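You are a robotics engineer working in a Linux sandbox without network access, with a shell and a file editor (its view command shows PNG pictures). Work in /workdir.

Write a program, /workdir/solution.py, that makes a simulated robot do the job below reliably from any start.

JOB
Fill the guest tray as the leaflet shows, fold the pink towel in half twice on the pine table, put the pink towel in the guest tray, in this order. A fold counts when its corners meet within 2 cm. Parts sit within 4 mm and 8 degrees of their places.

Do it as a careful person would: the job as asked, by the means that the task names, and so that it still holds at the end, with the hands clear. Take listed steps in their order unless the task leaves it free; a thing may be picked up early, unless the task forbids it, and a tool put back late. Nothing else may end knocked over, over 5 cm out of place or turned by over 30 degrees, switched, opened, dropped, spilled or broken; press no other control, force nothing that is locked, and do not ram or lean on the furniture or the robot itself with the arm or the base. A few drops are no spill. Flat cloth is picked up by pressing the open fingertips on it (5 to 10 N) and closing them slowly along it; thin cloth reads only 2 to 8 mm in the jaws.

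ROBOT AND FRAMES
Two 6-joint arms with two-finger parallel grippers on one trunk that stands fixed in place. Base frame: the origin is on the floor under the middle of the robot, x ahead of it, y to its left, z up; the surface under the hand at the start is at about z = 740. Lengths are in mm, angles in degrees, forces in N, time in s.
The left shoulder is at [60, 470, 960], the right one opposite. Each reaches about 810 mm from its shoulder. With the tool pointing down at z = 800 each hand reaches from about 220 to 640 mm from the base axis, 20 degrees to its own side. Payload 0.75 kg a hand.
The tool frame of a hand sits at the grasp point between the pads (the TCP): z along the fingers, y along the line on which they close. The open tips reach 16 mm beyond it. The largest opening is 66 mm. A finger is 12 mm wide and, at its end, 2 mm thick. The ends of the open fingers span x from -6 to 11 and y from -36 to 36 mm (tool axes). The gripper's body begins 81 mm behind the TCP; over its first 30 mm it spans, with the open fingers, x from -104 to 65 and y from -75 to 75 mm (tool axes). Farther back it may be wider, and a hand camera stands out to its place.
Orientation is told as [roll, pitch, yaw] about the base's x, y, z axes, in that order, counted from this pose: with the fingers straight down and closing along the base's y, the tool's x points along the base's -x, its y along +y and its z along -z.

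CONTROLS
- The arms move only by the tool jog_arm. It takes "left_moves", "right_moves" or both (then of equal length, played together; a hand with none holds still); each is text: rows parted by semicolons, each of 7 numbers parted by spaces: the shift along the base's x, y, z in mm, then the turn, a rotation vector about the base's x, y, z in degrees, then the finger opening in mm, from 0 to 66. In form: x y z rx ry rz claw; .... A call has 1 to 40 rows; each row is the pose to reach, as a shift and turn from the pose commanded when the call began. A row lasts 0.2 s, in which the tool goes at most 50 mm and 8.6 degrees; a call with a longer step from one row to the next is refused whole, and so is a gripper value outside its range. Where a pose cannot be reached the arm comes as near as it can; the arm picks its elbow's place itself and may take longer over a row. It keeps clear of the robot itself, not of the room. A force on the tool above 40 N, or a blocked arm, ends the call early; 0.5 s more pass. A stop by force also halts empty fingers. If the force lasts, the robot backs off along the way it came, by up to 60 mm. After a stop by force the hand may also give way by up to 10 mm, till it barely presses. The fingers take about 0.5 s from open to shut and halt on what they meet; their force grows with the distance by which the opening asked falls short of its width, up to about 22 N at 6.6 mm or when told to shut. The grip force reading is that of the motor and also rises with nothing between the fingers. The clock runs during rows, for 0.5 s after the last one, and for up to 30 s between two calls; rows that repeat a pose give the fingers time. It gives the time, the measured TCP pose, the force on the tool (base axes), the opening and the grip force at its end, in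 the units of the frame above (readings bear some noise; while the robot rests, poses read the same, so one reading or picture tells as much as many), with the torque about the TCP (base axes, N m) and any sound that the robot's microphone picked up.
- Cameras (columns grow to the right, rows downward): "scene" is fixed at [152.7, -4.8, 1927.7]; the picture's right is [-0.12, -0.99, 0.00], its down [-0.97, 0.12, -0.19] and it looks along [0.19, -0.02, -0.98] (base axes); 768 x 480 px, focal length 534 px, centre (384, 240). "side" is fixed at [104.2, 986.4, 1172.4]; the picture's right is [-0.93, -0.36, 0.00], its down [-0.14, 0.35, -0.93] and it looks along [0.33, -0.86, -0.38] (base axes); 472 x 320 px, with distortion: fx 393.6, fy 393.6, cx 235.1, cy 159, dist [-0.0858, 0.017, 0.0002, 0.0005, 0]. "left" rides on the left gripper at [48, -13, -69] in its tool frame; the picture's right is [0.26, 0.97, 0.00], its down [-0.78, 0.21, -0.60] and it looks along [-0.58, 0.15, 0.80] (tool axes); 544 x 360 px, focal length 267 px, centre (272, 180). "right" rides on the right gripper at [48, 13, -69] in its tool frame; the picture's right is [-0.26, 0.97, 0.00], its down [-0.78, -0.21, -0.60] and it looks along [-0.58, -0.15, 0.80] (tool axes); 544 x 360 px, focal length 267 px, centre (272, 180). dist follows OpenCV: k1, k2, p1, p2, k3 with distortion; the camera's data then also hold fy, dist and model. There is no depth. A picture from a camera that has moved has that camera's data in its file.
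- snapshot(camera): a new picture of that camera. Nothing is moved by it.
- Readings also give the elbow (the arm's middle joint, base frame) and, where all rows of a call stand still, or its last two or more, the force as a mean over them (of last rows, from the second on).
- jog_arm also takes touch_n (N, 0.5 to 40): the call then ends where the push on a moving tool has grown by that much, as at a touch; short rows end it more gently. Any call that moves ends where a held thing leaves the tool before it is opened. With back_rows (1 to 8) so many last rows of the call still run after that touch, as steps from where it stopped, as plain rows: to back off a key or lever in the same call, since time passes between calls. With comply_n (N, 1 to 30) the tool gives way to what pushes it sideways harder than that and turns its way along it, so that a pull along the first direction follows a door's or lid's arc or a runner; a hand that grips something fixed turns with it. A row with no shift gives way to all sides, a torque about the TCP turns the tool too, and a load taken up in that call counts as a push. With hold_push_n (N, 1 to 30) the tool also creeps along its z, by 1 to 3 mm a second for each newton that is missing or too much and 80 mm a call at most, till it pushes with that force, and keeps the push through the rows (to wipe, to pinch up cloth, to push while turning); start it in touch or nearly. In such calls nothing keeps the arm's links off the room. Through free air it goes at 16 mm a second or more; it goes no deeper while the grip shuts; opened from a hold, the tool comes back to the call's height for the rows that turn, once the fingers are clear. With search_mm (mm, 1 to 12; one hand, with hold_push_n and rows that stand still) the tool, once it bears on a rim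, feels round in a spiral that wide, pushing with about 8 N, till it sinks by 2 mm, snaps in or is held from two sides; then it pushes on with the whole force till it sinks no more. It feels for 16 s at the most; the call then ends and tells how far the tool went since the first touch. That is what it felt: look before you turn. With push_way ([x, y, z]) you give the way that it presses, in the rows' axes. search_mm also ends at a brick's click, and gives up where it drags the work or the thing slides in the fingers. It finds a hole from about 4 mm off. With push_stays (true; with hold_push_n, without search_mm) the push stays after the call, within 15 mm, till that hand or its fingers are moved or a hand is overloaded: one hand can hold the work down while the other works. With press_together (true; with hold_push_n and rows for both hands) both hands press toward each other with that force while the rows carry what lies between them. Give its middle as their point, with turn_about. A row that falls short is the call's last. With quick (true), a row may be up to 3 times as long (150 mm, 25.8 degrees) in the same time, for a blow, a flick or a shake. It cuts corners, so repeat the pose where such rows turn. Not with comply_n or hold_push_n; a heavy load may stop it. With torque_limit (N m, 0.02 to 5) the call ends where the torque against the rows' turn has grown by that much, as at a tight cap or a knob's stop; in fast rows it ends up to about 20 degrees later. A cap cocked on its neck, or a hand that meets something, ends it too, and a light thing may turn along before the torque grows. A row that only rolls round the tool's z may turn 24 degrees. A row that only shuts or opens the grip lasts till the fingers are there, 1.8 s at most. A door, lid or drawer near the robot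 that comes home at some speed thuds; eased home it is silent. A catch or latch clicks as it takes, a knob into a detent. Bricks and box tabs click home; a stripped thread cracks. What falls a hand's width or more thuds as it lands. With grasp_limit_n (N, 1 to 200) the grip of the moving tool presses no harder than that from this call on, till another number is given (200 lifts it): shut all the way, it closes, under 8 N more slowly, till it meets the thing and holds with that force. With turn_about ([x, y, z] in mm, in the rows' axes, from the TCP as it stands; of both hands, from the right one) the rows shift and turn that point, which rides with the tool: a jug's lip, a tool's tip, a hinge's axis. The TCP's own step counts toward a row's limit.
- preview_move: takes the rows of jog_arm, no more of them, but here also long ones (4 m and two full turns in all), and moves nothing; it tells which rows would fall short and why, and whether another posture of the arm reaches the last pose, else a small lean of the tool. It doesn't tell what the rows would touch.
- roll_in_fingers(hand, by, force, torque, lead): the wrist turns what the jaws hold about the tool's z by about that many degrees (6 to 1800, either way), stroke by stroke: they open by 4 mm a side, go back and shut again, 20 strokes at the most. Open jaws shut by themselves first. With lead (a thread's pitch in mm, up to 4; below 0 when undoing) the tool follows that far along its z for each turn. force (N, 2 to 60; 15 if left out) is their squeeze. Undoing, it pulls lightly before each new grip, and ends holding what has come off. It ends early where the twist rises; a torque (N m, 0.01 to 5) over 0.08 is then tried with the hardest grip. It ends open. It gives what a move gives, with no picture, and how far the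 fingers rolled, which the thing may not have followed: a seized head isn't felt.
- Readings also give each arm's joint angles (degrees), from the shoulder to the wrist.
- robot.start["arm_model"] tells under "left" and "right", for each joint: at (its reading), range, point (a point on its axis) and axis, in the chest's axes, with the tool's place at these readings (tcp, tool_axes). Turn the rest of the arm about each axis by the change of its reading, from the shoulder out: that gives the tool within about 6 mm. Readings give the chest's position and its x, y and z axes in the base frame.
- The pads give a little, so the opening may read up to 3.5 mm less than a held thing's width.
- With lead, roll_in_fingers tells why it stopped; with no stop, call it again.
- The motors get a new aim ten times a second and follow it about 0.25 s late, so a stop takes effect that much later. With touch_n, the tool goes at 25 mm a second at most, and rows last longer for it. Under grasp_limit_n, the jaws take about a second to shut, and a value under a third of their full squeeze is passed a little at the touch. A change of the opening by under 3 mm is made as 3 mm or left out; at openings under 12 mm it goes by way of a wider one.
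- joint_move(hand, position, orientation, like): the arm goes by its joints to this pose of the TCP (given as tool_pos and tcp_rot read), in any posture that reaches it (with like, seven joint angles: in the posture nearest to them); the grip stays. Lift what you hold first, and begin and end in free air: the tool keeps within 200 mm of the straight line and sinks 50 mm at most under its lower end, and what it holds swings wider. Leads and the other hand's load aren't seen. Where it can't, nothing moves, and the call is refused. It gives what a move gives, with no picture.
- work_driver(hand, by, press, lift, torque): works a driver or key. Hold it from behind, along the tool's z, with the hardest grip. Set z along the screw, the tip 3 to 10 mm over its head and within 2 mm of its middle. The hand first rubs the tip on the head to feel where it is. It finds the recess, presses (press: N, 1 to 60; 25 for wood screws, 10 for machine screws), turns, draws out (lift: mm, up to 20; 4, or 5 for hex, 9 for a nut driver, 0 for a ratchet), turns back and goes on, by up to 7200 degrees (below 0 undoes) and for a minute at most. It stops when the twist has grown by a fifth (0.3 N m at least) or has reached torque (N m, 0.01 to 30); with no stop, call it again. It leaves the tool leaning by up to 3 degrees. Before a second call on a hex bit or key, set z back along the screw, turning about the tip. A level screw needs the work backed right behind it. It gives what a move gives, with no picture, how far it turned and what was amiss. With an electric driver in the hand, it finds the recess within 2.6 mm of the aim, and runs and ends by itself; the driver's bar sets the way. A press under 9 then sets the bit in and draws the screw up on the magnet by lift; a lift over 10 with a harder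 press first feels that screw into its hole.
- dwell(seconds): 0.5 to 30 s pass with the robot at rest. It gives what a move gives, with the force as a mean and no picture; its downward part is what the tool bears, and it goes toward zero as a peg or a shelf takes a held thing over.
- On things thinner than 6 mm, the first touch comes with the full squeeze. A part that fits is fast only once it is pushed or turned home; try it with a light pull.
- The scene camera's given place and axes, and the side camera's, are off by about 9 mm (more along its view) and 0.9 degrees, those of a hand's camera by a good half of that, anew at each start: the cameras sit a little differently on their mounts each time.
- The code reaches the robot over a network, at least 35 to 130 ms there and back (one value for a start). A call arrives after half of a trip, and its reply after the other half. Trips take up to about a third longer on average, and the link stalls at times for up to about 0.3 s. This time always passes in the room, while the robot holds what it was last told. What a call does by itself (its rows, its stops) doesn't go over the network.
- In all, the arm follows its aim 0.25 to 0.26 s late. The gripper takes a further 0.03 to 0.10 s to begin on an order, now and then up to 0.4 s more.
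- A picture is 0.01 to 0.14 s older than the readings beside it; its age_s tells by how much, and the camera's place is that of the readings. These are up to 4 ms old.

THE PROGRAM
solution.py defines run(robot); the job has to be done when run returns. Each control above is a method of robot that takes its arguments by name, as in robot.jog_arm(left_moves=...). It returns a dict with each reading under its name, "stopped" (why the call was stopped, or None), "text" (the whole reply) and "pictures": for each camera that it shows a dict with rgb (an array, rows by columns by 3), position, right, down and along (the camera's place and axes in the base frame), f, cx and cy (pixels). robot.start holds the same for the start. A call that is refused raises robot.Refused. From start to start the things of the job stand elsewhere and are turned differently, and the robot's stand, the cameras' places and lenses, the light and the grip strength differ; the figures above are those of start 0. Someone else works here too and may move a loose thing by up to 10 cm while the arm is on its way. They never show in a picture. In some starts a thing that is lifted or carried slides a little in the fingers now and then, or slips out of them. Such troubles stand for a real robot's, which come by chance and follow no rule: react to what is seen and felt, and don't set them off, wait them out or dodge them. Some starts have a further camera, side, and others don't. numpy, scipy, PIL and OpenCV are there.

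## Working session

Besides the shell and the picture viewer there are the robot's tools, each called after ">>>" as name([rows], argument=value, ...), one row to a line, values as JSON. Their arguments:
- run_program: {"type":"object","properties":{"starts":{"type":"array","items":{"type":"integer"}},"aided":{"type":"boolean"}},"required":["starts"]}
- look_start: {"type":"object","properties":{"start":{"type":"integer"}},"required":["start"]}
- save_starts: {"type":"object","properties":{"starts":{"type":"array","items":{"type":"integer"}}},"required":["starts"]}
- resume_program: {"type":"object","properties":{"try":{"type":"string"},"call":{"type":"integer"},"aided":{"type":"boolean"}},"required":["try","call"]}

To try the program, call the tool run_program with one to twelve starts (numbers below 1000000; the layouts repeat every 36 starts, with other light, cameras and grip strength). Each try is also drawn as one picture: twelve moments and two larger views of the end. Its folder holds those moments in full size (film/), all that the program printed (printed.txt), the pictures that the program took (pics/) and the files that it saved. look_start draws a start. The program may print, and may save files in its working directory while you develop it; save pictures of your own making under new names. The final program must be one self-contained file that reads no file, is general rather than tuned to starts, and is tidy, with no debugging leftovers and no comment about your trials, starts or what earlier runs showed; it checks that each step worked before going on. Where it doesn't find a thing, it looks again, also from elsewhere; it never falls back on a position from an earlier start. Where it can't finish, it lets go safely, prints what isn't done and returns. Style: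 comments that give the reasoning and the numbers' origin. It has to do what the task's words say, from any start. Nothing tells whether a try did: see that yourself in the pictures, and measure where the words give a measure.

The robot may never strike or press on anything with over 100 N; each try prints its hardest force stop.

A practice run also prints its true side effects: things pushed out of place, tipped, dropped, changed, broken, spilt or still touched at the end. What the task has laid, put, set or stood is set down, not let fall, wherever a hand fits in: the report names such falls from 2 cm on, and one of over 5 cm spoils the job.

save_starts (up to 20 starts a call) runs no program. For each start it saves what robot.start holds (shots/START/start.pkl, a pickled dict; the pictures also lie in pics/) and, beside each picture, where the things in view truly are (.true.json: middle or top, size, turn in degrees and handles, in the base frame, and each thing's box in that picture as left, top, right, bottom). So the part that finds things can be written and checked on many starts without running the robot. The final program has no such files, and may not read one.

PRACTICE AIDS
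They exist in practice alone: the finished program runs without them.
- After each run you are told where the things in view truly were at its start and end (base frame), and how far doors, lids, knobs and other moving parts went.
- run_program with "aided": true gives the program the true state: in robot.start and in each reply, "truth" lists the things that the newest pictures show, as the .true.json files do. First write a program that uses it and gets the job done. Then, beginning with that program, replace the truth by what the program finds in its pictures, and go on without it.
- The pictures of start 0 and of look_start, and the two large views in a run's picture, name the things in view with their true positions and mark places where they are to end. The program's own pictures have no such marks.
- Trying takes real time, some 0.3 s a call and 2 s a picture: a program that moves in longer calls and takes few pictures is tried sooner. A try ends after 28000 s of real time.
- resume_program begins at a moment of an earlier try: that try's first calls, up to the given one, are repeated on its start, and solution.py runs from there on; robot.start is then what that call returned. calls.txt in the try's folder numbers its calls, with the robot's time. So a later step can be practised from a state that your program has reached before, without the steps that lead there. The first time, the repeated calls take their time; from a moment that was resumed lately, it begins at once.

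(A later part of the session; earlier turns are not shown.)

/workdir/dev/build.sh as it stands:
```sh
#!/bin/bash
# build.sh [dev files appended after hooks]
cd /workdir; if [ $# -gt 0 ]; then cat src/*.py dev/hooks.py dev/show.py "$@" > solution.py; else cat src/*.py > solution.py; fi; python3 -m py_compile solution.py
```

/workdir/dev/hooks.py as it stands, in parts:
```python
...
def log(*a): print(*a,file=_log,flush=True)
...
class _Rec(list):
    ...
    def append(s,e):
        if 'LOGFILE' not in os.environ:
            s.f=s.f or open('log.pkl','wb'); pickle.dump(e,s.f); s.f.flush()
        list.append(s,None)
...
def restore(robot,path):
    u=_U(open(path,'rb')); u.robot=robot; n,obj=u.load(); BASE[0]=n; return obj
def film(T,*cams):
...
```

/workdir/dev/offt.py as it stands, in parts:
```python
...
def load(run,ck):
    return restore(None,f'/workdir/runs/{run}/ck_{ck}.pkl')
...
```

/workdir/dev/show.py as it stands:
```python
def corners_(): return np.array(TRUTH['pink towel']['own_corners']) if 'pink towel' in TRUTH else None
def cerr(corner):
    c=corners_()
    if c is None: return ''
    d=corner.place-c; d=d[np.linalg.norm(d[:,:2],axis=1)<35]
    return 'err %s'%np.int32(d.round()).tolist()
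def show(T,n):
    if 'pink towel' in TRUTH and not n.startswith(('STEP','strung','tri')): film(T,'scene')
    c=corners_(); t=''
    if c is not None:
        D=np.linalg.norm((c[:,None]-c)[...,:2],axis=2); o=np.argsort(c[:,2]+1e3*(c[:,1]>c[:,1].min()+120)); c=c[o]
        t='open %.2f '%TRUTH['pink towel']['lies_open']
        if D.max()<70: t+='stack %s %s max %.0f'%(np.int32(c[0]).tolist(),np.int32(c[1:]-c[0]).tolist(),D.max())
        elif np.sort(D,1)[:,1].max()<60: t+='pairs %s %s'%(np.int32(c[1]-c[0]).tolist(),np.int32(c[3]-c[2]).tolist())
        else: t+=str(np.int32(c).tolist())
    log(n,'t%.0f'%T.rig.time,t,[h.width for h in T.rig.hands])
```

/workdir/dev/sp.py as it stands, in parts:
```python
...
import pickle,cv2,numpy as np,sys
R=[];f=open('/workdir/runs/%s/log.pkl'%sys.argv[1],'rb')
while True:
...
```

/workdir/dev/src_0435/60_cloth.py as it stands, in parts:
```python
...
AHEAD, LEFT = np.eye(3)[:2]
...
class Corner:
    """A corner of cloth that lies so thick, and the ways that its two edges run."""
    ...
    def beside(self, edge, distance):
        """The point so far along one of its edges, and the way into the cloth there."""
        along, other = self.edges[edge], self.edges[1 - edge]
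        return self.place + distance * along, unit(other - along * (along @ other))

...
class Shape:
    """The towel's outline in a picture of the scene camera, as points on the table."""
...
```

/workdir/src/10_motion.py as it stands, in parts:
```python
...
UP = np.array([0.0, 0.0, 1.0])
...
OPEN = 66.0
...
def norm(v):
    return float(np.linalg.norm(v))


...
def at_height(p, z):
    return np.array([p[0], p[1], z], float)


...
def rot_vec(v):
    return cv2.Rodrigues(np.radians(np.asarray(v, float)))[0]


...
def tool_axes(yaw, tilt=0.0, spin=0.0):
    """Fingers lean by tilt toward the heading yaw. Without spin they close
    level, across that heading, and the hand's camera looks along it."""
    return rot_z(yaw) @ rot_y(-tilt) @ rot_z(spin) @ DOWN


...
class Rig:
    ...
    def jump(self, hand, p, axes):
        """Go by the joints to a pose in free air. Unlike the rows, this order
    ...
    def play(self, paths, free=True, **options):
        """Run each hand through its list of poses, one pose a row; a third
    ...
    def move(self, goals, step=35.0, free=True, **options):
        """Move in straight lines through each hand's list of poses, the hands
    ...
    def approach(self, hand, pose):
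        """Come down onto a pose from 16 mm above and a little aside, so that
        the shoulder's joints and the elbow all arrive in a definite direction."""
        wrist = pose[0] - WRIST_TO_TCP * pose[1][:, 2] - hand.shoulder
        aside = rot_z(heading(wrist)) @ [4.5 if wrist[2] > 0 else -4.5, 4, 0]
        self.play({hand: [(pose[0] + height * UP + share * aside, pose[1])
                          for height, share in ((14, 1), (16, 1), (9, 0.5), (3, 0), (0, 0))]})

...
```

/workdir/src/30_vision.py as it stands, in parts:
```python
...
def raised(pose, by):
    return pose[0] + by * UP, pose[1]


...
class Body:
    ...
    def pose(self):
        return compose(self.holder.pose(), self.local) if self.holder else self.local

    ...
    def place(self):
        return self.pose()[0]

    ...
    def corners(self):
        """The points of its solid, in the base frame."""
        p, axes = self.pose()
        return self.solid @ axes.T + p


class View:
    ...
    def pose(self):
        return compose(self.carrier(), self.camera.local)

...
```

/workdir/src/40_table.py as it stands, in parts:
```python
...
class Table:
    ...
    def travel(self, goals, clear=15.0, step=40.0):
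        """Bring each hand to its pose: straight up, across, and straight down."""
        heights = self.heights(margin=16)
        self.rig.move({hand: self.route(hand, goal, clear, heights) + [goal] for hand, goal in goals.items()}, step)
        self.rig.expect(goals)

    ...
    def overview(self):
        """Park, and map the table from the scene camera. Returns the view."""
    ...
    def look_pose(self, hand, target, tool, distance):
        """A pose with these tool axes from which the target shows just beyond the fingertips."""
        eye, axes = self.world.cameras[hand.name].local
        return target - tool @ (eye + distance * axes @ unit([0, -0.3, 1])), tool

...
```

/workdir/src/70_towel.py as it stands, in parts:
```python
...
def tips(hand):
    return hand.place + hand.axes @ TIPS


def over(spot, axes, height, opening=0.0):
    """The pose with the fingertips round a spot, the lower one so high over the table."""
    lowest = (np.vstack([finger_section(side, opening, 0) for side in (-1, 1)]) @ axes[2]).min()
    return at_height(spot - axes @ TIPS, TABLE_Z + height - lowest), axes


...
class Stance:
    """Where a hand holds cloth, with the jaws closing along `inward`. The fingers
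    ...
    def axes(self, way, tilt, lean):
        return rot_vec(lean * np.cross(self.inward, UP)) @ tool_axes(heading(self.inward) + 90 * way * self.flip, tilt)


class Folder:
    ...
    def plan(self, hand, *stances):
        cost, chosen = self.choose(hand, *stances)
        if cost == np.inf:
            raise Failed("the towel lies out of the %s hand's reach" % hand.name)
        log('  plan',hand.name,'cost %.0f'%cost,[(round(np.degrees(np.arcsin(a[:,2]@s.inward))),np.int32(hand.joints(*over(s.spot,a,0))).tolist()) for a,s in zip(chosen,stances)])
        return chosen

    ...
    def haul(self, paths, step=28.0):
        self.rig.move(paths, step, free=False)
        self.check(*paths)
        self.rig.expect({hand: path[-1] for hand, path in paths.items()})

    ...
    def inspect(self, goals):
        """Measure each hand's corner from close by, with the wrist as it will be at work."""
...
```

```bash
cd /workdir; sed -n 1,171p src/40_table.py; cat dev/pics.py dev/hp.py; grep -n "def finger_section" -A14 src/20_shapes.py; cat runs/048_start29/log.txt | grep -v -e LOOK -e FILM -e fit | head -40
```

```text
# --------------------------------------------------------------------------
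# The table: what stands on it, and how the hands get about above it
# --------------------------------------------------------------------------

CELL = 4.0
CORNER = np.array([120.0, -800.0])       # of the map, whose rows run along x
GROUND = np.stack(np.meshgrid(CORNER[0] + CELL * np.arange(200), CORNER[1] + CELL * np.arange(400), [TABLE_Z],
                              indexing="ij"), -1)[:, :, 0]
HEAP_HEIGHT, LEAFLET_HEIGHT = 65.0, 270.0


def cells(points):
    """The map's (row, column) under each point."""
    return tuple(np.clip(((points[..., :2] - CORNER) / CELL).round().astype(int), 0, np.array(GROUND.shape[:2]) - 1).T)


def hull_mask(rows, columns):
    mask = np.zeros(GROUND.shape[:2], np.uint8)
    return cv2.fillConvexPoly(mask, cv2.convexHull(np.stack([columns, rows], 1).astype(np.int32)), 1) > 0


def gripper_points(hand, width):
    """Points all over the gripper, in tool axes: the fingers, the underside
    of the body as the robot's description gives it, and the camera."""
    fingers = [finger_section(side, width, back) for side in (-1, 1) for back in (0, 8, 16, 25, 35, 50, 65, 80, 97)]
    body = [[x, y, -81] for x in np.linspace(-104, 65, 12) for y in np.linspace(-75, 75, 11) if abs(y) < 35 or abs(x) < 45]
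    camera = np.array(list(itertools.product((-16, 0, 16), repeat=3))) + [54, -14 * hand.side, -74]
    return np.vstack(fingers + [body, camera, ring(-120, 55)[::2], ring(-160, 50)[::2]])


class Table:
    """Keeps a map of heights and moves the hands clear of it."""

    def __init__(self, robot):
        self.rig = Rig(robot)
        self.world = World(self.rig)
        self.things = self.world.things
        self.tray = self.things["guest tray"]
        self.top = self.towel = self.leaflet = np.zeros(GROUND.shape[:2], bool)

    def heights(self, without=(), margin=8.0, heap=HEAP_HEIGHT):
        """The height of what is in the way at each cell, widened by a margin."""
        heights = np.maximum(self.towel * heap, self.leaflet * LEAFLET_HEIGHT)
        for thing in self.things.values():
            if thing.local is not None and thing not in without and not thing.holder:
                own = hull_mask(*cells(thing.corners())) * (thing.corners()[:, 2].max() - TABLE_Z)
                for middle, half in (BOARD, TOWEL_BAY) if thing is self.tray else ():
                    own[hull_mask(*cells((ring(0, *half, 1) + middle) @ thing.local[1].T + thing.place))] = middle[2]
                heights = np.maximum(heights, own)
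        size = 2 * int(margin / CELL) + 1
        return TABLE_Z + cv2.dilate(heights, cv2.getStructuringElement(cv2.MORPH_ELLIPSE, (size, size)))

    def bulk(self, hand):
        """The gripper and what it holds, as points in tool axes."""
        held = [thing.solid @ thing.local[1].T + thing.local[0] for thing in self.things.values() if thing.holder is hand]
        return np.vstack([gripper_points(hand, hand.width)] + held)

    @staticmethod
    def clearance(points, pose, heights):
        points = points @ pose[1].T + pose[0]
        return (points[:, 2] - heights[cells(points)]).min()

    def route(self, hand, goal, clear, heights):
        """Three poses on one level that lead to over the goal. The level is as
        low as is safe, and a load goes round tall things, so that it falls least if it slips."""
        points, start = self.bulk(hand), hand.pose()
        half = hand.between(start, goal, 0.5)

        def through(via):
            poses = [blend(a, b, t) for a, b in ((start, via), (via, goal)) for t in np.linspace(0, 1, 25)]
            level = max(pose[0][2] + clear - self.clearance(points, pose, heights) for pose in poses)
            poses = [raised(pose, max(0, level - pose[0][2])) for pose in poses]
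            awkward = sum(not hand.can_pass(*pose) for pose in poses[2:-2:3])
            return level + 0.1 * (norm(via[0] - start[0]) + norm(goal[0] - via[0])) + 1000 * awkward, [poses[0], poses[25], poses[-1]]

        routes = [through(half)]
        if routes[0][0] > 1500 or any(thing.holder is hand for thing in self.things.values()):
            spots = GROUND[::10, ::10][ndimage.binary_erosion(self.top, iterations=8)[::10, ::10]] + (half[0][2] - TABLE_Z) * UP
            routes += [through((spot, half[1])) for spot in spots
                       if norm(spot - half[0]) < 0.6 * norm(goal[0] - start[0]) and hand.can_reach(spot, half[1])]
        return min(routes, key=lambda route: route[0])[1]

    def travel(self, goals, clear=15.0, step=40.0):
        """Bring each hand to its pose: straight up, across, and straight down."""
        heights = self.heights(margin=16)
        self.rig.move({hand: self.route(hand, goal, clear, heights) + [goal] for hand, goal in goals.items()}, step)
        self.rig.expect(goals)

    def park(self, *hands):
        """Beside the shoulders, where the arms hide nothing from the scene camera."""
        goals = {hand: (np.array([230, 630 * hand.side, 1020.0]), tool_axes(20 * hand.side))
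                 for hand in hands or self.rig.hands}
        away = {hand: goal for hand, goal in goals.items() if norm(hand.place - goal[0]) > 40}
        if away:
            heights = self.heights(margin=16)
            self.rig.move({hand: self.route(hand, goal, 40, heights) + [goal] for hand, goal in away.items()}, 48)
        for hand, goal in goals.items():
            if not hand.in_step or norm(hand.place - goal[0]) > 40 or abs(hand.q[3]) > 90:
                self.rig.jump(hand, *goal)

    def overview(self):
        """Park, and map the table from the scene camera. Returns the view."""
        self.park()
        view = self.world.look("scene")
        uv = view.project(GROUND)
        wood, pink, white = ((sample(view.likeness(colour), uv) > 0.5) & view.within(uv, 0) for colour in ("wood", "pink", "white"))
        self.top = hull_mask(*np.nonzero(blobs(ndimage.binary_opening(wood, iterations=3))[0]))
        self.towel = np.any(blobs(ndimage.binary_opening(pink, iterations=2), 100) + [np.zeros_like(pink)], axis=0)
        self.world.heap = hull_mask(*np.nonzero(self.towel)) if self.towel.any() else self.towel
        # The leaflet is the one white thing on the table of over 100 square centimetres.
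        sheets = blobs(ndimage.binary_opening(white & ndimage.binary_erosion(self.top, iterations=3)), 10000 / CELL ** 2)
        self.leaflet = hull_mask(*np.nonzero(sheets[0])) if sheets else np.zeros_like(white)
        return view

    def look_pose(self, hand, target, tool, distance):
        """A pose with these tool axes from which the target shows just beyond the fingertips."""
        eye, axes = self.world.cameras[hand.name].local
        return target - tool @ (eye + distance * axes @ unit([0, -0.3, 1])), tool

    def follow(self, view, thing, near=None):
        """Fit a thing where it was, or else find it where it has got to. To the
        scene camera a bottle is 14 px wide, so its colour in the old place will do."""
        if thing.local is not None and (self.world.fit(view, thing) or not view.hand and view.shows(thing)):
            return True
        return self.world.find(view, thing, near)

    def tour(self, first=None):
        """Views of the hands' cameras from all over the table, beginning at a place."""
        spots = [np.array([x, y, TABLE_Z]) for y in range(-500, 501, 250) for x in (400, 640)]
        if first is not None:
            spots = [first] + sorted(spots, key=lambda spot: norm(spot - first))
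        for spot in spots:
            hand = self.rig.left if spot[1] > 0 else self.rig.right
            self.park(*(other for other in self.rig.hands if other is not hand))
            self.travel({hand: self.look_pose(hand, spot, tool_axes(hand.bearing(spot), 10), 340)}, 50)
            yield self.world.look(hand.name)

    def search(self, thing):
        if not any(self.follow(view, thing) for view in self.tour(thing.local and thing.place)):
            raise Failed("the %s is not to be seen" % thing.name)

    def survey(self):
        """Find the things, then let each hand look at them from several sides,
        which tells the filter the arm's errors."""
        rig, world = self.rig, self.world
        for hand in rig.hands:
            rig.jump(hand, at_height(hand.place, max(hand.place[2], 1020)), hand.axes)
        view = self.overview()
        for thing in self.things.values():
            world.find(view, thing)
        for thing in (self.tray, self.things["tumbler"]):
            if thing.local is None:
                self.search(thing)
        parts = [thing.place for thing in self.things.values() if thing is not self.tray and thing.local is not None]
        targets = {rig.left: np.mean(parts, axis=0), rig.right: self.tray.place}
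        with_fingers = set()
        for turn, tilt, distance in ((0, 0, 360), (55, 12, 340), (10, -18, 300), (-55, 10, 340), (-10, 32, 330)):
            poses = {hand: self.look_pose(hand, target, tool_axes(hand.bearing(target) + turn * hand.side, tilt), distance)
                     for hand, target in targets.items()}
            self.travel(poses, 50)
            for hand in rig.hands:
                view = world.look(hand.name)
                if hand not in with_fingers and world.find_fingers(view):
                    with_fingers.add(hand)
                for thing in self.things.values():
                    if thing.local is not None:
                        world.fit(view, thing, least=0.35)
        if len(with_fingers) < 2:
            raise Failed("a hand's camera does not show its fingers")
# pics.py run start i j k... -> view/a.png (LOOK indices)
import os; os.system("rm -f /workdir/view/a.png")
import sys,pickle,cv2,numpy as np,glob
def recs(run):
    f=open(f'/workdir/runs/{run}/log.pkl','rb'); out=[]
    while True:
        try: e=pickle.load(f)
        except EOFError: return out
        if isinstance(e,list): return e
        out.append(e)
run,s=sys.argv[1:3]; D=recs(f'{run}_start{s}')
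idx=[k for a in sys.argv[3:] for k in (range(int(a.split('-')[0]),int(a.split('-')[1])+1) if '-' in a else [int(a)])]
ims=[]
for k in idx:
    im=D[k]['pic']['rgb'][...,::-1].copy()
    if im.shape[1]!=544: im=cv2.resize(im,(544,340),interpolation=cv2.INTER_AREA)
    cv2.putText(im,'%d %s w%.1f'%(k,D[k]['cam'],D[k]['width'] or 0),(3,14),0,.5,(0,255,0)); ims.append(im)
cols=3 if len(ims)>4 else 2
M=np.zeros(((len(ims)+cols-1)//cols*360,min(cols,len(ims))*544,3),np.uint8)
for k,i in enumerate(ims): M[k//cols*360:k//cols*360+i.shape[0],k%cols*544:k%cols*544+544]=i
cv2.imwrite('/workdir/view/a.png',M)
# hp.py RUNDIR cam first [scale]: hand pictures from index first on -> view/a.png
import pickle,cv2,numpy as np,sys
R=[];f=open('/workdir/%s/log.pkl'%sys.argv[1],'rb')
while True:
    try:R.append(pickle.load(f))
    except EOFError:break
s=float(sys.argv[4]) if len(sys.argv)>4 else .7
ims=[cv2.putText(cv2.resize(r['pic']['rgb'][:300,60:484],None,fx=s,fy=s),str(n),(2,12),0,.45,(0,0,255)) for n,r in enumerate(R) if r['cam']==sys.argv[2] and n>=int(sys.argv[3])]
c=4; ims+=[ims[0]*0]*(-len(ims)%c)
cv2.imwrite('/workdir/view/a.png',np.vstack([np.hstack(ims[k:k+c]) for k in range(0,len(ims),c)])[...,::-1])
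42:def finger_section(side, width, back):
43-    """The corners of a finger's cross-section so far back from its tip, in
44-    tool axes. It is a wedge; the slopes come from its outline at five openings."""
45-    return np.array([[x, side * (width / 2 + y), TIP - back]
46-                     for x in (-2.5 - 0.365 * back, 7.5 + 0.193 * back) for y in (0.1 * back, 1.6 + 0.447 * back)])
47-
48-
49-def finger_pair(width):
50-    return [Piece("dark", [finger_section(side, width, 0)], [finger_section(side, width, 30)]) for side in (-1, 1)]
51-
52-
53-# The tray's pockets: middle, then half sizes and corner radius. They are cut into a board at z = 12.
54-BOARD_Z, POCKET_Z, TRAY_HEIGHT = 12.0, 5.0, 24.0
55-TRAY_HALF = np.array([140.0, 146.0])
56-POCKETS = {"soap dish": ((-78.0, -95.9), (44.4, 30.1, 0.5)), "tumbler": ((89.8, -95.9), (28.5,)),
RESUMED 0
TRIAL {'pin': 32, 'W': 56, 'end': 40, 'dz': 20, 'laylean': 15, 'brisk': True} [323, 0, 3] [[-7, -2, 5], [1, -8, 13], [8, 2, 21]] fold [392, 210, 740]
  plan left cost 2 [(21, [28, 31, 113, 37, 31, -4]), (40, [22, 35, 116, 75, 38, -45]), (15, [34, 33, 107, 23, 33, 14])]
  closed [(8.4, 20, 10)]
  hang [312, 15, 33] [[9, -8, 0], [28, -26, 1], [12, -33, 29]] w 7.9 7.9 
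  laid [310, 25, 3] [[8, -10, 3], [26, -21, 11], [13, -3, 21]] -> [310, 25, 3] [[8, -10, 3], [26, -21, 11], [13, -4, 21]]
TRIAL {'pin': 32, 'W': 56, 'end': 40, 'dz': 20, 'laylean': 15, 'brisk': True} [310, 25, 3] [[8, -10, 3], [26, -21, 11], [13, -4, 21]] fold [377, 233, 740]
  plan left cost 3 [(21, [27, 28, 119, 42, 27, -7]), (40, [20, 32, 123, 82, 36, -52]), (15, [33, 30, 113, 25, 29, 14])]
  closed [(8.5, 20, 11)]
  hang [307, 36, 41] [[7, -11, 0], [28, -29, -2], [15, -35, 22]] w 8.2 8.2 
  laid [298, 55, 3] [[8, -11, 3], [28, -21, 11], [15, -3, 21]] -> [298, 55, 3] [[8, -12, 3], [28, -21, 11], [15, -3, 21]]
TRIAL {'pin': 42, 'W': 62, 'end': 40, 'dz': 20, 'laylean': 15, 'brisk': True} [298, 55, 3] [[8, -12, 3], [28, -21, 11], [15, -3, 21]] fold [370, 263, 740]
  plan left cost 2 [(19, [24, 26, 123, 39, 27, -9]), (40, [15, 31, 126, 80, 38, -55]), (15, [31, 28, 117, 27, 28, 9])]
  closed [(9.8, 31, 8)]
  hang [300, 61, 42] [[9, -12, 0], [28, -32, -1], [17, -39, 21]] w 9.2 9.2 
  laid [288, 73, 3] [[11, -10, 4], [30, -19, 12], [19, 1, 21]] -> [288, 73, 3] [[10, -10, 4], [30, -19, 12], [19, 0, 21]]
```

```bash
cd /workdir; grep -e FILM -e TRIAL runs/048_start29/log.txt | cut -c1-130 | head -8; python3 dev/hp.py runs/048_start29 left 0 0.9
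```

```text
TRIAL {'pin': 32, 'W': 56, 'end': 40, 'dz': 20, 'laylean': 15, 'brisk': True} [323, 0, 3] [[-7, -2, 5], [1, -8, 13], [8, 2, 21]] f
FILM 1 t770 ([[324, 0, 743], [317, -2, 748], [326, -8, 757], [331, 7, 764]], 0.25) L [387. 203. 775.] 7.9 R [ 227. -631. 1022.] 43
FILM 2 t775 ([[312, 15, 773], [321, 7, 773], [340, -11, 774], [324, -18, 802]], 0.07) L [ 383.    7. 1001.] 7.9 R [ 227. -631. 102
FILM 3 t783 ([[310, 25, 743], [318, 15, 746], [336, 4, 754], [323, 21, 764]], 0.27) L [388. 261. 837.] 44.2 R [ 227. -631. 1022.] 
TRIAL {'pin': 32, 'W': 56, 'end': 40, 'dz': 20, 'laylean': 15, 'brisk': True} [310, 25, 3] [[8, -10, 3], [26, -21, 11], [13, -4, 2
FILM 5 t797 ([[313, 29, 743], [320, 19, 746], [339, 11, 755], [326, 29, 764]], 0.27) L [374. 226. 778.] 8.2 R [ 227. -632. 1022.] 
FILM 6 t802 ([[307, 36, 781], [314, 25, 781], [335, 7, 779], [322, 1, 803]], 0.08) L [ 383.   33. 1001.] 8.2 R [ 227. -632. 1022.]
FILM 7 t810 ([[298, 55, 743], [306, 43, 746], [326, 34, 754], [313, 52, 764]], 0.28) L [371. 283. 842.] 44.2 R [ 227. -632. 1022.]
```

View /workdir/view/a.png

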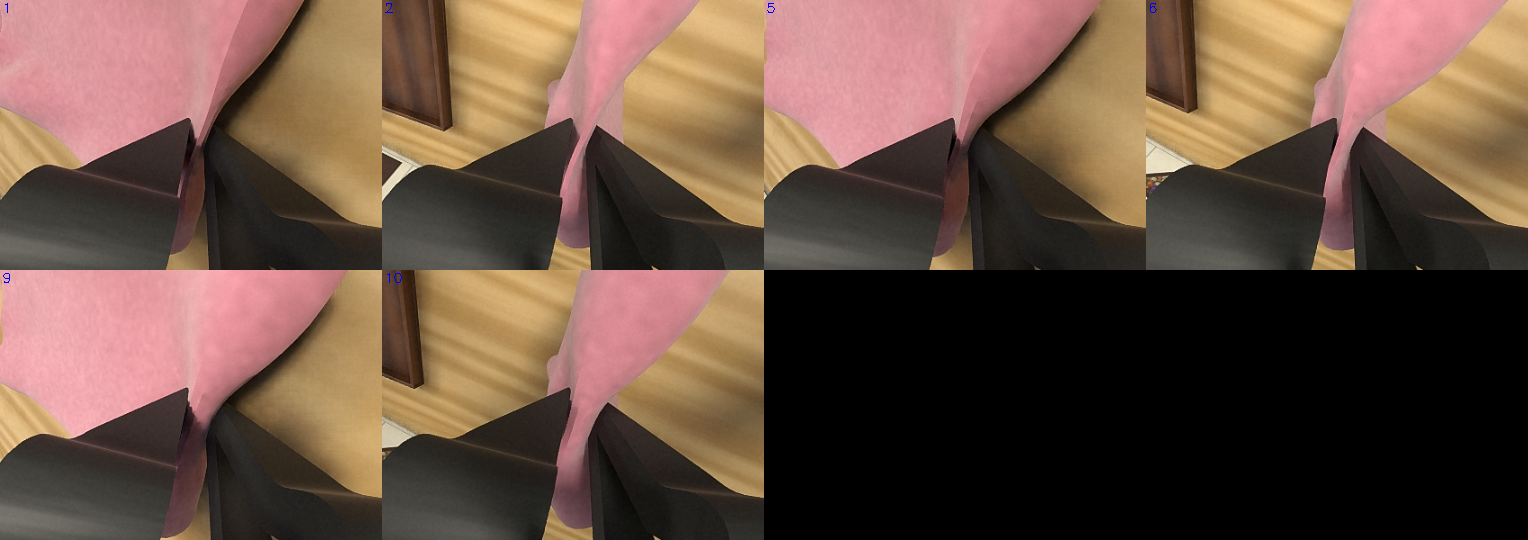

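```bash
cd /workdir; cat > dev/sc2.py <<'E'
i_=lambda v:np.int32(np.round(v)).tolist()
ORDER=[]
def stack():
    c=corners_()
    if not ORDER: ORDER.extend(np.argsort(c[:,2]))
    c=c[ORDER]; return '%s %s max %.0f'%(i_(c[0]-[0,0,740]),i_(c[1:]-c[0]),np.linalg.norm((c[:,None]-c)[...,:2],axis=2).max())
def packet_corner(F,H,axes):
    T=F.table; shape=Shape(T.overview()); c=shape.corners(24)[0]
    if c is None:
        p=corners_(); c=Corner(at_height([p[:,0].min()-3,p[:,1].min()-3],740),[LEFT,AHEAD],24)
    F.mishaps=1
    try: F.inspect({H:(c,axes)})
    except Failed: pass
    return c
def outer(edge,inward,axes0,e,h,lean,w):
    a=rot_vec(lean*np.cross(inward,UP))@axes0
    return (*over(edge+(e+abs(a[:,1]@inward)*w/2)*inward,a,h,w),w)
def turn1(F,stages,aside=55,back=None):
    T,rig=F.table,F.rig; H,L=rig.right,rig.left
    c=packet_corner(F,H,tool_axes(0,20)); edge,inward=c.beside(1,aside)
    log('TRIAL',stages,stack(),'corner',i_(c.place))
    a=F.plan(H,Stance(edge+50*inward,inward,(15,),height=14),Stance(edge+25*inward,inward,(20,),opening=OPEN))[0]
    a0=rot_vec(-15*np.cross(inward,UP))@a
    first=outer(edge,inward,a0,*stages[0][0])
    T.travel({H:(*raised(first,45),first[2]),L:(*T.look_pose(L,c.place+25*inward+15*UP,tool_axes(-42,27),210),OPEN)},20); rig.approach(H,raised(first,3))
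    rig.play({H:[first]*5},False,hold_push_n=3,push_way=[0,0,-1]); dz=H.place[2]-first[0][2]; log('  table',dz)
    rig.jump(H,*raised(first,20)); rig.approach(H,raised(first,dz+1))
    def where():
        s=np.sign(H.axes[:,1]@inward); p=tips(H)-s*H.axes[:,1]*H.width/2-edge
        return 'outer e %.0f h %.0f w %.1f'%(p@inward,p[2]-dz-3,H.width)
    for st in stages[1:]:
        rig.play({H:[outer(edge,inward,a0,e,h+dz,l,w) for e,h,l,w in st]},False); film(T,'left'); log('  ',st[-1],where(),stack())
    return edge,inward,a0,dz
E
cat > dev/exp24.py <<'E'
@guarded
def run(robot):
    F=restore(robot,'/workdir/runs/047_start29/ck_packet.pkl'); T=F.table; T.side=False; log('RESUMED 0'); rig=F.rig; H=rig.right
    st=[[(-10,0,28,66)],[(-2,-1,28,66),(8,-1,28,66)],[(10,12,28,66),(14,24,28,66)],[(22,34,28,66)],[(32,34,28,66)],[(36,20,28,56),(36,10,25,40)],
        [(37,12,20,28),(38,15,15,16),(39,16,15,8),(40,16,15,0),(40,16,15,0)]]
    edge,inward,a0,dz=turn1(F,st)
    rig.jump(H,*raised(H.pose(),30)); film(T,'left','right'); log('  lifted',H.width,stack())
    rig.approach(H,outer(edge,inward,a0,40,16+dz,15,0)[:2])
    rig.play({H:[outer(edge,inward,a0,e,h+dz,l,w) for e,h,l,w in ((32,14,15,20),(22,10,18,34),(10,8,20,48))]},False); film(T,'left'); log('  opened',stack())
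    rig.move({H:[(H.place-22*inward+6*UP,H.axes),(H.place-35*inward+70*UP,H.axes)]},15,free=False); film(T,'left'); log('  end',stack())
E
dev/build.sh dev/sc2.py dev/exp24.py
```

```text
(no output)
```

>>> resume_program(try="047_start29", call=475, aided=true)

```text
start 29: the program ran to its end; ended at 783 s after 28 calls; force stops 0; side effects: none; picture: runs/053_start29/film.png
truly, at the start (base frame, mm): soap dish middle [442.0, 399.0, 750.0], turned -50.0 degrees; guest soap middle [653.0, 260.0, 752.0], turned 67.0 degrees; tumbler middle [552.0, 171.0, 784.0], turned 143.0 degrees; guest lotion middle [301.0, 148.0, 780.0], turned 109.0 degrees; guest shampoo middle [532.0, 280.0, 780.0], turned 28.0 degrees; pink towel middle [470.0, 4.0, 760.0], its own corners [[352.0, 36.0, 743.0], [432.0, -59.0, 743.0], [567.0, -128.0, 744.0], [370.0, 14.0, 764.0]], 28% lying open; pine table top [615.0, -100.0, 740.0], turned -90.0 degrees; guest tray top [445.0, -338.0, 745.0], turned -90.0 degrees
truly, at the end (base frame, mm): soap dish middle [367.0, -481.0, 755.0], turned 90.0 degrees; guest soap middle [365.0, -483.0, 761.0], turned 90.0 degrees; tumbler middle [536.0, -481.0, 789.0], turned 16.0 degrees; guest lotion middle [459.0, -460.0, 784.0], turned -36.0 degrees; guest shampoo middle [458.0, -503.0, 784.0], turned -71.0 degrees; pink towel middle [387.0, 111.0, 752.0], its own corners [[320.0, 10.0, 743.0], [314.0, 8.0, 749.0], [329.0, 7.0, 755.0], [324.0, 17.0, 762.0]], 26% lying open; pine table top [615.0, -100.0, 740.0], turned -90.0 degrees; guest tray top [445.0, -338.0, 745.0], turned -90.0 degrees; guest tray middle [445.0, -385.0, 752.0], turned -90.0 degrees
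```

```bash
cd /workdir; grep -v -e LOOK -e FILM -e fit runs/053_start29/log.txt; python3 dev/hp.py runs/053_start29 left 0 0.9
```

```text
RESUMED 0
  inspect right 2 [ 9.1 -0.8  0. ] err [[1, -12, -3], [8, -10, -8], [0, -4, -16], [-7, -14, -24]]
TRIAL [[(-10, 0, 28, 66)], [(-2, -1, 28, 66), (8, -1, 28, 66)], [(10, 12, 28, 66), (14, 24, 28, 66)], [(22, 34, 28, 66)], [(32, 34, 28, 66)], [(36, 20, 28, 56), (36, 10, 25, 40)], [(37, 12, 20, 28), (38, 15, 15, 16), (39, 16, 15, 8), (40, 16, 15, 0), (40, 16, 15, 0)]] [323, 0, 3] [[-7, -2, 5], [1, -8, 13], [8, 2, 21]] max 16 corner [324, -12, 740]
  plan right cost 3 [(15, [55, 57, 57, 11, 53, 47]), (20, [52, 50, 71, 18, 43, 38])]
  table 1.3458658022999543
   (8, -1, 28, 66) outer e 5 h -2 w 65.8 [323, 0, 3] [[-7, -2, 5], [1, -8, 13], [8, 2, 20]] max 16
   (14, 24, 28, 66) outer e 14 h 23 w 65.7 [324, 0, 15] [[-6, -2, 5], [3, -1, 24], [8, 10, 25]] max 18
   (22, 34, 28, 66) outer e 21 h 33 w 65.7 [324, 4, 26] [[-6, -1, 6], [3, 4, 25], [8, 14, 24]] max 21
   (32, 34, 28, 66) outer e 32 h 28 w 65.7 [324, 10, 28] [[-5, 1, 9], [5, 16, 31], [10, 24, 29]] max 27
   (36, 10, 25, 40) outer e 38 h 6 w 39.8 [332, 7, 15] [[-6, 10, 19], [-5, 50, 24], [-5, 75, 16]] max 75
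   (40, 16, 15, 0) outer e 38 h 18 w 4.2 [328, 9, 12] [[-4, 0, 8], [1, 20, 39], [3, 27, 42]] max 28
  lifted 4.2 [318, 8, 13] [[-5, 1, 7], [5, 14, 35], [7, 21, 37]] max 23
  opened [321, 9, 3] [[-6, -1, 5], [8, 26, 46], [5, 35, 52]] max 38
  end [320, 10, 3] [[-6, -2, 6], [9, -3, 12], [4, 7, 19]] max 15
```

View /workdir/view/a.png

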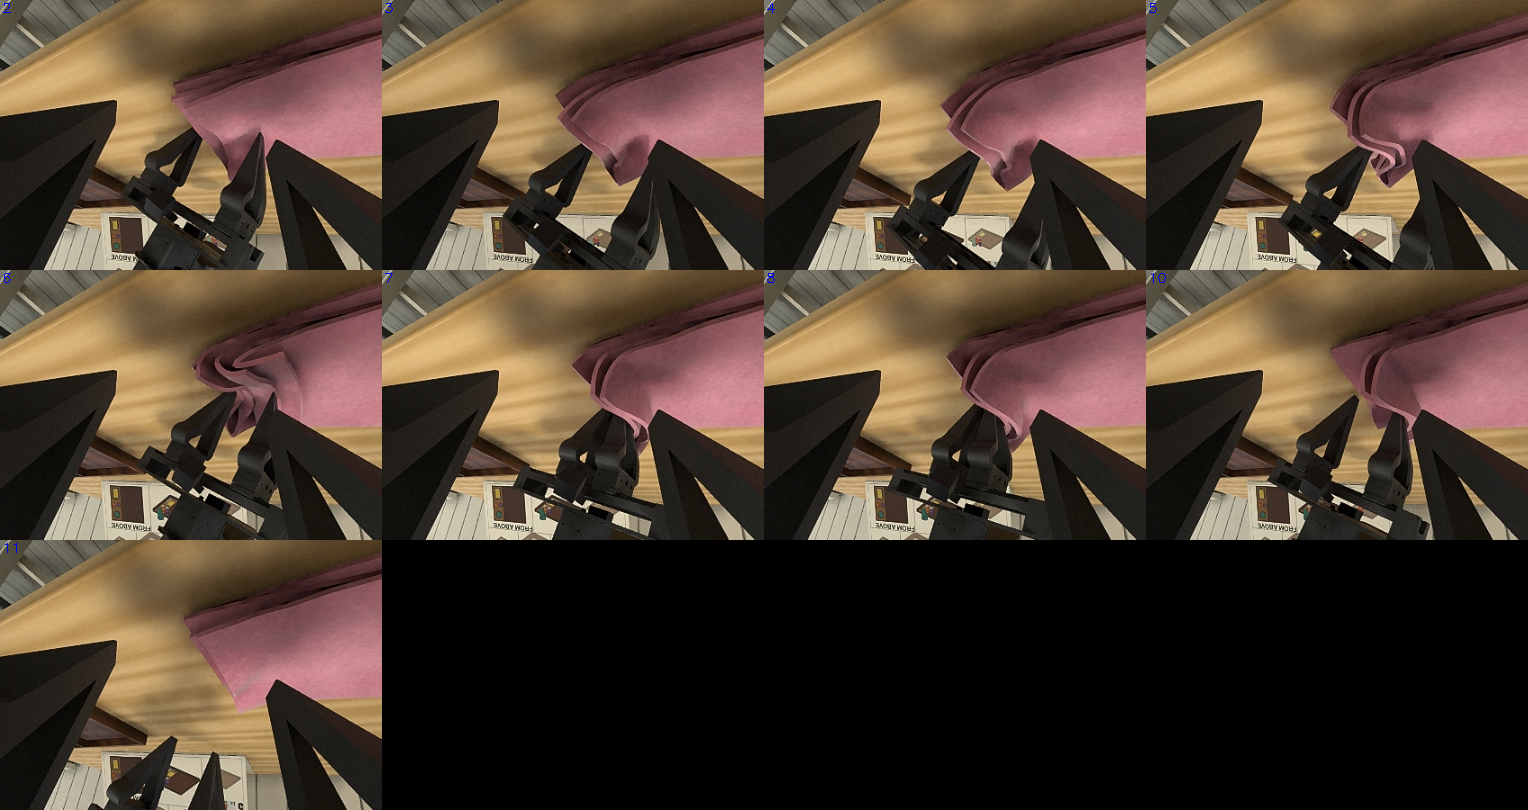

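```bash
cd /workdir; cat > dev/lp.py <<'E'
# lp.py RUNDIR [first [last]]: left-camera close-ups, upright -> view/a.png
import pickle,cv2,numpy as np,sys
R=[];f=open('/workdir/runs/%s/log.pkl'%sys.argv[1],'rb')
while True:
    try:R.append(pickle.load(f))
    except EOFError:break
a=int(sys.argv[2]) if len(sys.argv)>2 else 0; b=int(sys.argv[3]) if len(sys.argv)>3 else 999
ims=[cv2.putText(cv2.resize(np.uint8(255*(r['pic']['rgb'][60:215,215:395][::-1,::-1]/255.)**.7),None,fx=2.2,fy=2.2,interpolation=cv2.INTER_CUBIC),str(n),(2,14),0,.55,(0,0,255),2) for n,r in enumerate(R) if r['cam']=='left' and a<=n<=b]
c=4; ims+=[ims[0]*0]*(-len(ims)%c)
cv2.imwrite('/workdir/view/a.png',np.vstack([np.hstack(ims[k:k+c]) for k in range(0,len(ims),c)])[...,::-1])
E
python3 dev/lp.py 053_start29 0 10
```

```text
(no output)
```

View /workdir/view/a.png

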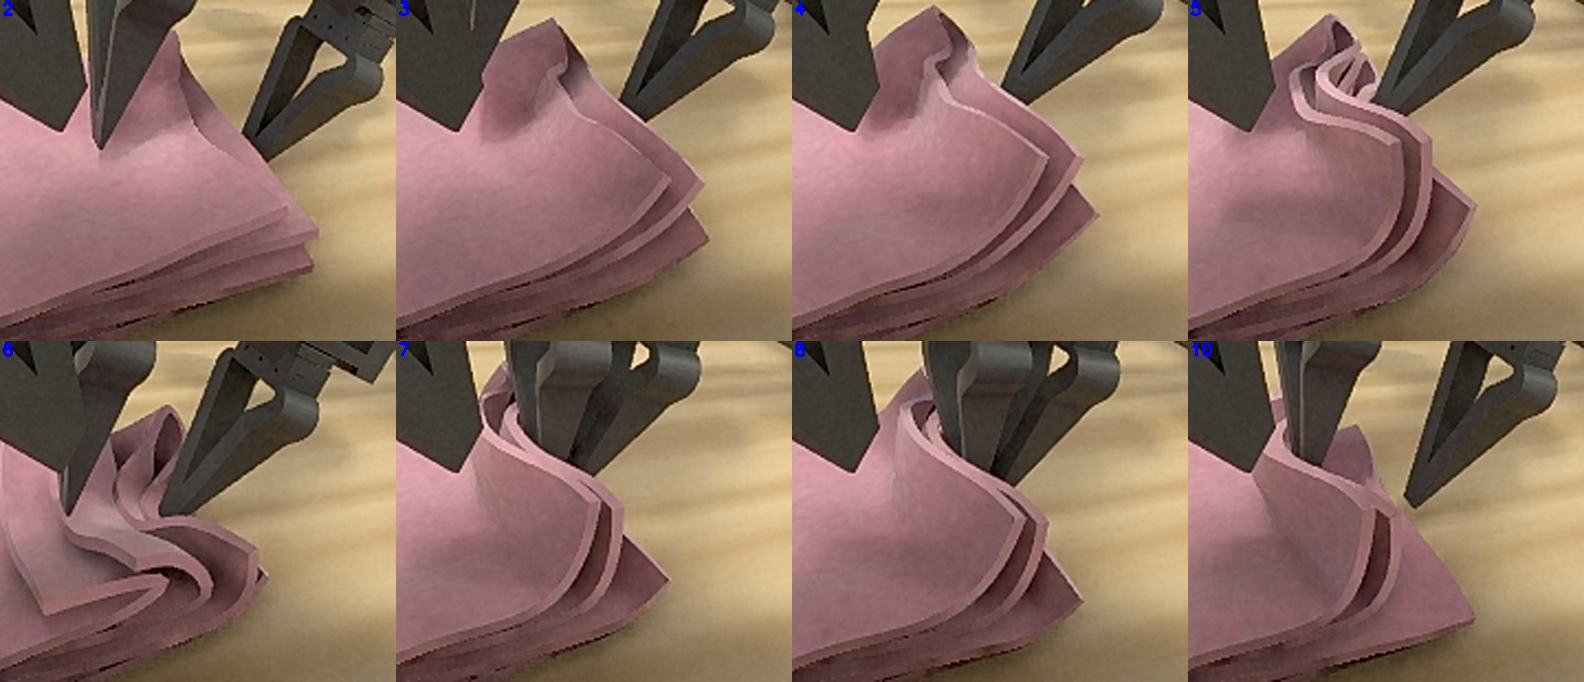

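```bash
cd /workdir; cat >> dev/sc2.py <<'E'
TURN=((6,0,24,60),(9,11,20,56),(14,22,15,50),(21,29,15,42),(28,32,15,32),(33,32,15,22),(37,32,15,12),(39,32,15,4),(39,32,15,0))
def turn2(F,prof=TURN,aside=55,off=0,back=None,watch=True,true=True):
    T,rig=F.table,F.rig; H,L=rig.right,rig.left
    c=packet_corner(F,H,tool_axes(0,20)); edge,inward=c.beside(1,aside); stack()
    d=(corners_()[ORDER[0]]-edge)@inward; edge=edge+((d-3)*true+off)*inward
    log('TRIAL',prof[-1],'aside',aside,'off',off,stack(),'L1 at %.0f'%d)
    a=F.plan(H,Stance(edge+40*inward,inward,(15,),height=30),Stance(edge+25*inward,inward,(22,),opening=OPEN))[0]
    a0=rot_vec(-15*np.cross(inward,UP))@a
    first=outer(edge,inward,a0,-14,0,22,66)
    T.travel({H:(*raised(first,45),first[2]),**({L:(*T.look_pose(L,c.place+25*inward+15*UP,tool_axes(-42,27),210),OPEN)} if watch else {})},20); rig.approach(H,raised(first,3))
    rig.play({H:[first]*5},False,hold_push_n=3,push_way=[0,0,-1]); dz=H.place[2]-first[0][2]
    rig.jump(H,*raised(first,20)); rig.approach(H,raised(first,dz+1))
    P=lambda edge,rows:[outer(edge,inward,a0,e,h+dz,l,w) for e,h,l,w in rows]
    cam=('left',) if watch else ('scene',)
    rig.play({H:P(edge,((-4,-1,23,63),)+prof[:4])},False); film(T,*cam)
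    rig.play({H:P(edge,prof[4:]+prof[-1:])},False); film(T,*cam); log('  closed dz %.1f'%dz,H.width,stack())
    start=tips(H); e,h=prof[-1][:2]; spot=at_height(edge+e*inward,740); spot[1]=6+e; spot[0]=375
    F.haul({H:[over(start+30*inward,a,120),over(start+100*inward,a,235),over(spot+165*inward,a,245)]},20)
    rig.robot.dwell(seconds=1); film(T,'right'); log('  hang',H.width,stack())
    rig.play({H:[over(spot+al*inward,a,z+h-17) for al,z in ((120,180),(75,135),(45,100),(25,75))]},False,quick=True)
    F.haul({H:[over(spot+al*inward,a,z) for al,z in ((5,h+20),(0,h))]},20); film(T,*cam); log('  laid',H.width,stack())
    edge=spot-e*inward
    rig.play({H:P(edge,back or prof[-3:1:-1])},False); film(T,*cam); log('  opened',stack())
    rig.move({H:[(H.place-18*inward+6*UP,H.axes),(H.place-30*inward+60*UP,H.axes)]},12,free=False); film(T,*cam); log('  end',stack())
E
cat > dev/exp25.py <<'E'
@guarded
def run(robot):
    F=restore(robot,'/workdir/runs/047_start29/ck_packet.pkl'); T=F.table; T.side=False; log('RESUMED 0')
    for k in (dict(),dict(),dict(off=6)): turn2(F,**k)
E
dev/build.sh dev/sc2.py dev/exp25.py
```

```text
(no output)
```

>>> resume_program(try="047_start29", call=475, aided=true)

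```text
start 29: the program ran to its end; ended at 858 s after 68 calls; force stops 0; side effects: none; picture: runs/054_start29/film.png
truly, at the start (base frame, mm): soap dish middle [442.0, 399.0, 750.0], turned -50.0 degrees; guest soap middle [653.0, 260.0, 752.0], turned 67.0 degrees; tumbler middle [552.0, 171.0, 784.0], turned 143.0 degrees; guest lotion middle [301.0, 148.0, 780.0], turned 109.0 degrees; guest shampoo middle [532.0, 280.0, 780.0], turned 28.0 degrees; pink towel middle [470.0, 4.0, 760.0], its own corners [[352.0, 36.0, 743.0], [432.0, -59.0, 743.0], [567.0, -128.0, 744.0], [370.0, 14.0, 764.0]], 28% lying open; pine table top [615.0, -100.0, 740.0], turned -90.0 degrees; guest tray top [445.0, -338.0, 745.0], turned -90.0 degrees
truly, at the end (base frame, mm): soap dish middle [367.0, -481.0, 755.0], turned 90.0 degrees; guest soap middle [365.0, -483.0, 761.0], turned 90.0 degrees; tumbler middle [536.0, -481.0, 789.0], turned 16.0 degrees; guest lotion middle [459.0, -460.0, 784.0], turned -36.0 degrees; guest shampoo middle [458.0, -503.0, 784.0], turned -71.0 degrees; pink towel middle [384.0, 102.0, 752.0], its own corners [[321.0, 4.0, 743.0], [315.0, -6.0, 747.0], [327.0, -7.0, 755.0], [319.0, 9.0, 762.0]], 26% lying open; pine table top [615.0, -100.0, 740.0], turned -90.0 degrees; guest tray top [445.0, -338.0, 745.0], turned -90.0 degrees; guest tray middle [445.0, -385.0, 752.0], turned -90.0 degrees
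```

```bash
cd /workdir; grep -v -e LOOK -e FILM -e fit -e plan -e inspect runs/054_start29/log.txt; sed -i 's/c=4; ims/c=5; ims/; s/fx=2.2,fy=2.2/fx=1.75,fy=1.75/' dev/lp.py; python3 dev/lp.py 054_start29
```

```text
RESUMED 0
TRIAL (39, 32, 15, 0) aside 55 off 0 [323, 0, 3] [[-7, -2, 5], [1, -8, 13], [8, 2, 21]] max 16 L1 at 12
  closed dz 1.5 8.2 [328, 14, 33] [[-8, -2, 5], [-2, 12, 31], [4, 31, 37]] max 35
  hang 8.1 [328, 200, 215] [[-9, 3, -2], [-10, -2, 19], [-11, 15, 44]] max 19
  laid 8.1 [322, 25, 23] [[-7, -5, 9], [0, 4, 33], [2, 24, 36]] max 30
  opened [322, 16, 6] [[-8, -3, 4], [0, -5, 29], [-2, 8, 28]] max 13
  end [319, 16, 3] [[-11, -2, 3], [0, -10, 14], [-2, 6, 21]] max 16
TRIAL (39, 32, 15, 0) aside 55 off 0 [319, 16, 3] [[-11, -2, 3], [0, -10, 14], [-2, 6, 21]] max 16 L1 at 12
  closed dz 1.7 8.2 [317, 40, 34] [[-8, -2, 9], [3, 11, 33], [2, 25, 28]] max 29
  hang 8.2 [335, 197, 225] [[-20, 15, -1], [-17, 11, 26], [-16, 25, 33]] max 30
  laid 8.2 [327, 31, 31] [[-7, -2, 14], [3, 16, 35], [6, 33, 30]] max 37
  opened [329, 8, 12] [[-3, -7, 7], [3, -1, 29], [-2, 12, 27]] max 19
  end [325, 6, 3] [[-5, -7, 5], [7, -6, 12], [0, 10, 17]] max 18
TRIAL (39, 32, 15, 0) aside 55 off 6 [325, 6, 3] [[-5, -7, 5], [7, -6, 12], [0, 10, 17]] max 18 L1 at 6
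  closed dz 1.3 10.0 [329, 20, 34] [[-6, -5, 12], [5, 9, 30], [0, 18, 27]] max 24
  hang 9.8 [339, 200, 206] [[-14, -5, 4], [-13, -5, 30], [-19, 5, 32]] max 20
  laid 9.3 [325, 16, 29] [[-5, -6, 14], [5, 9, 34], [-2, 18, 30]] max 24
  opened [323, 8, 15] [[-4, -10, 11], [7, -2, 35], [0, 8, 32]] max 18
  end [321, 4, 3] [[-6, -10, 4], [6, -11, 12], [-2, 5, 19]] max 18
```

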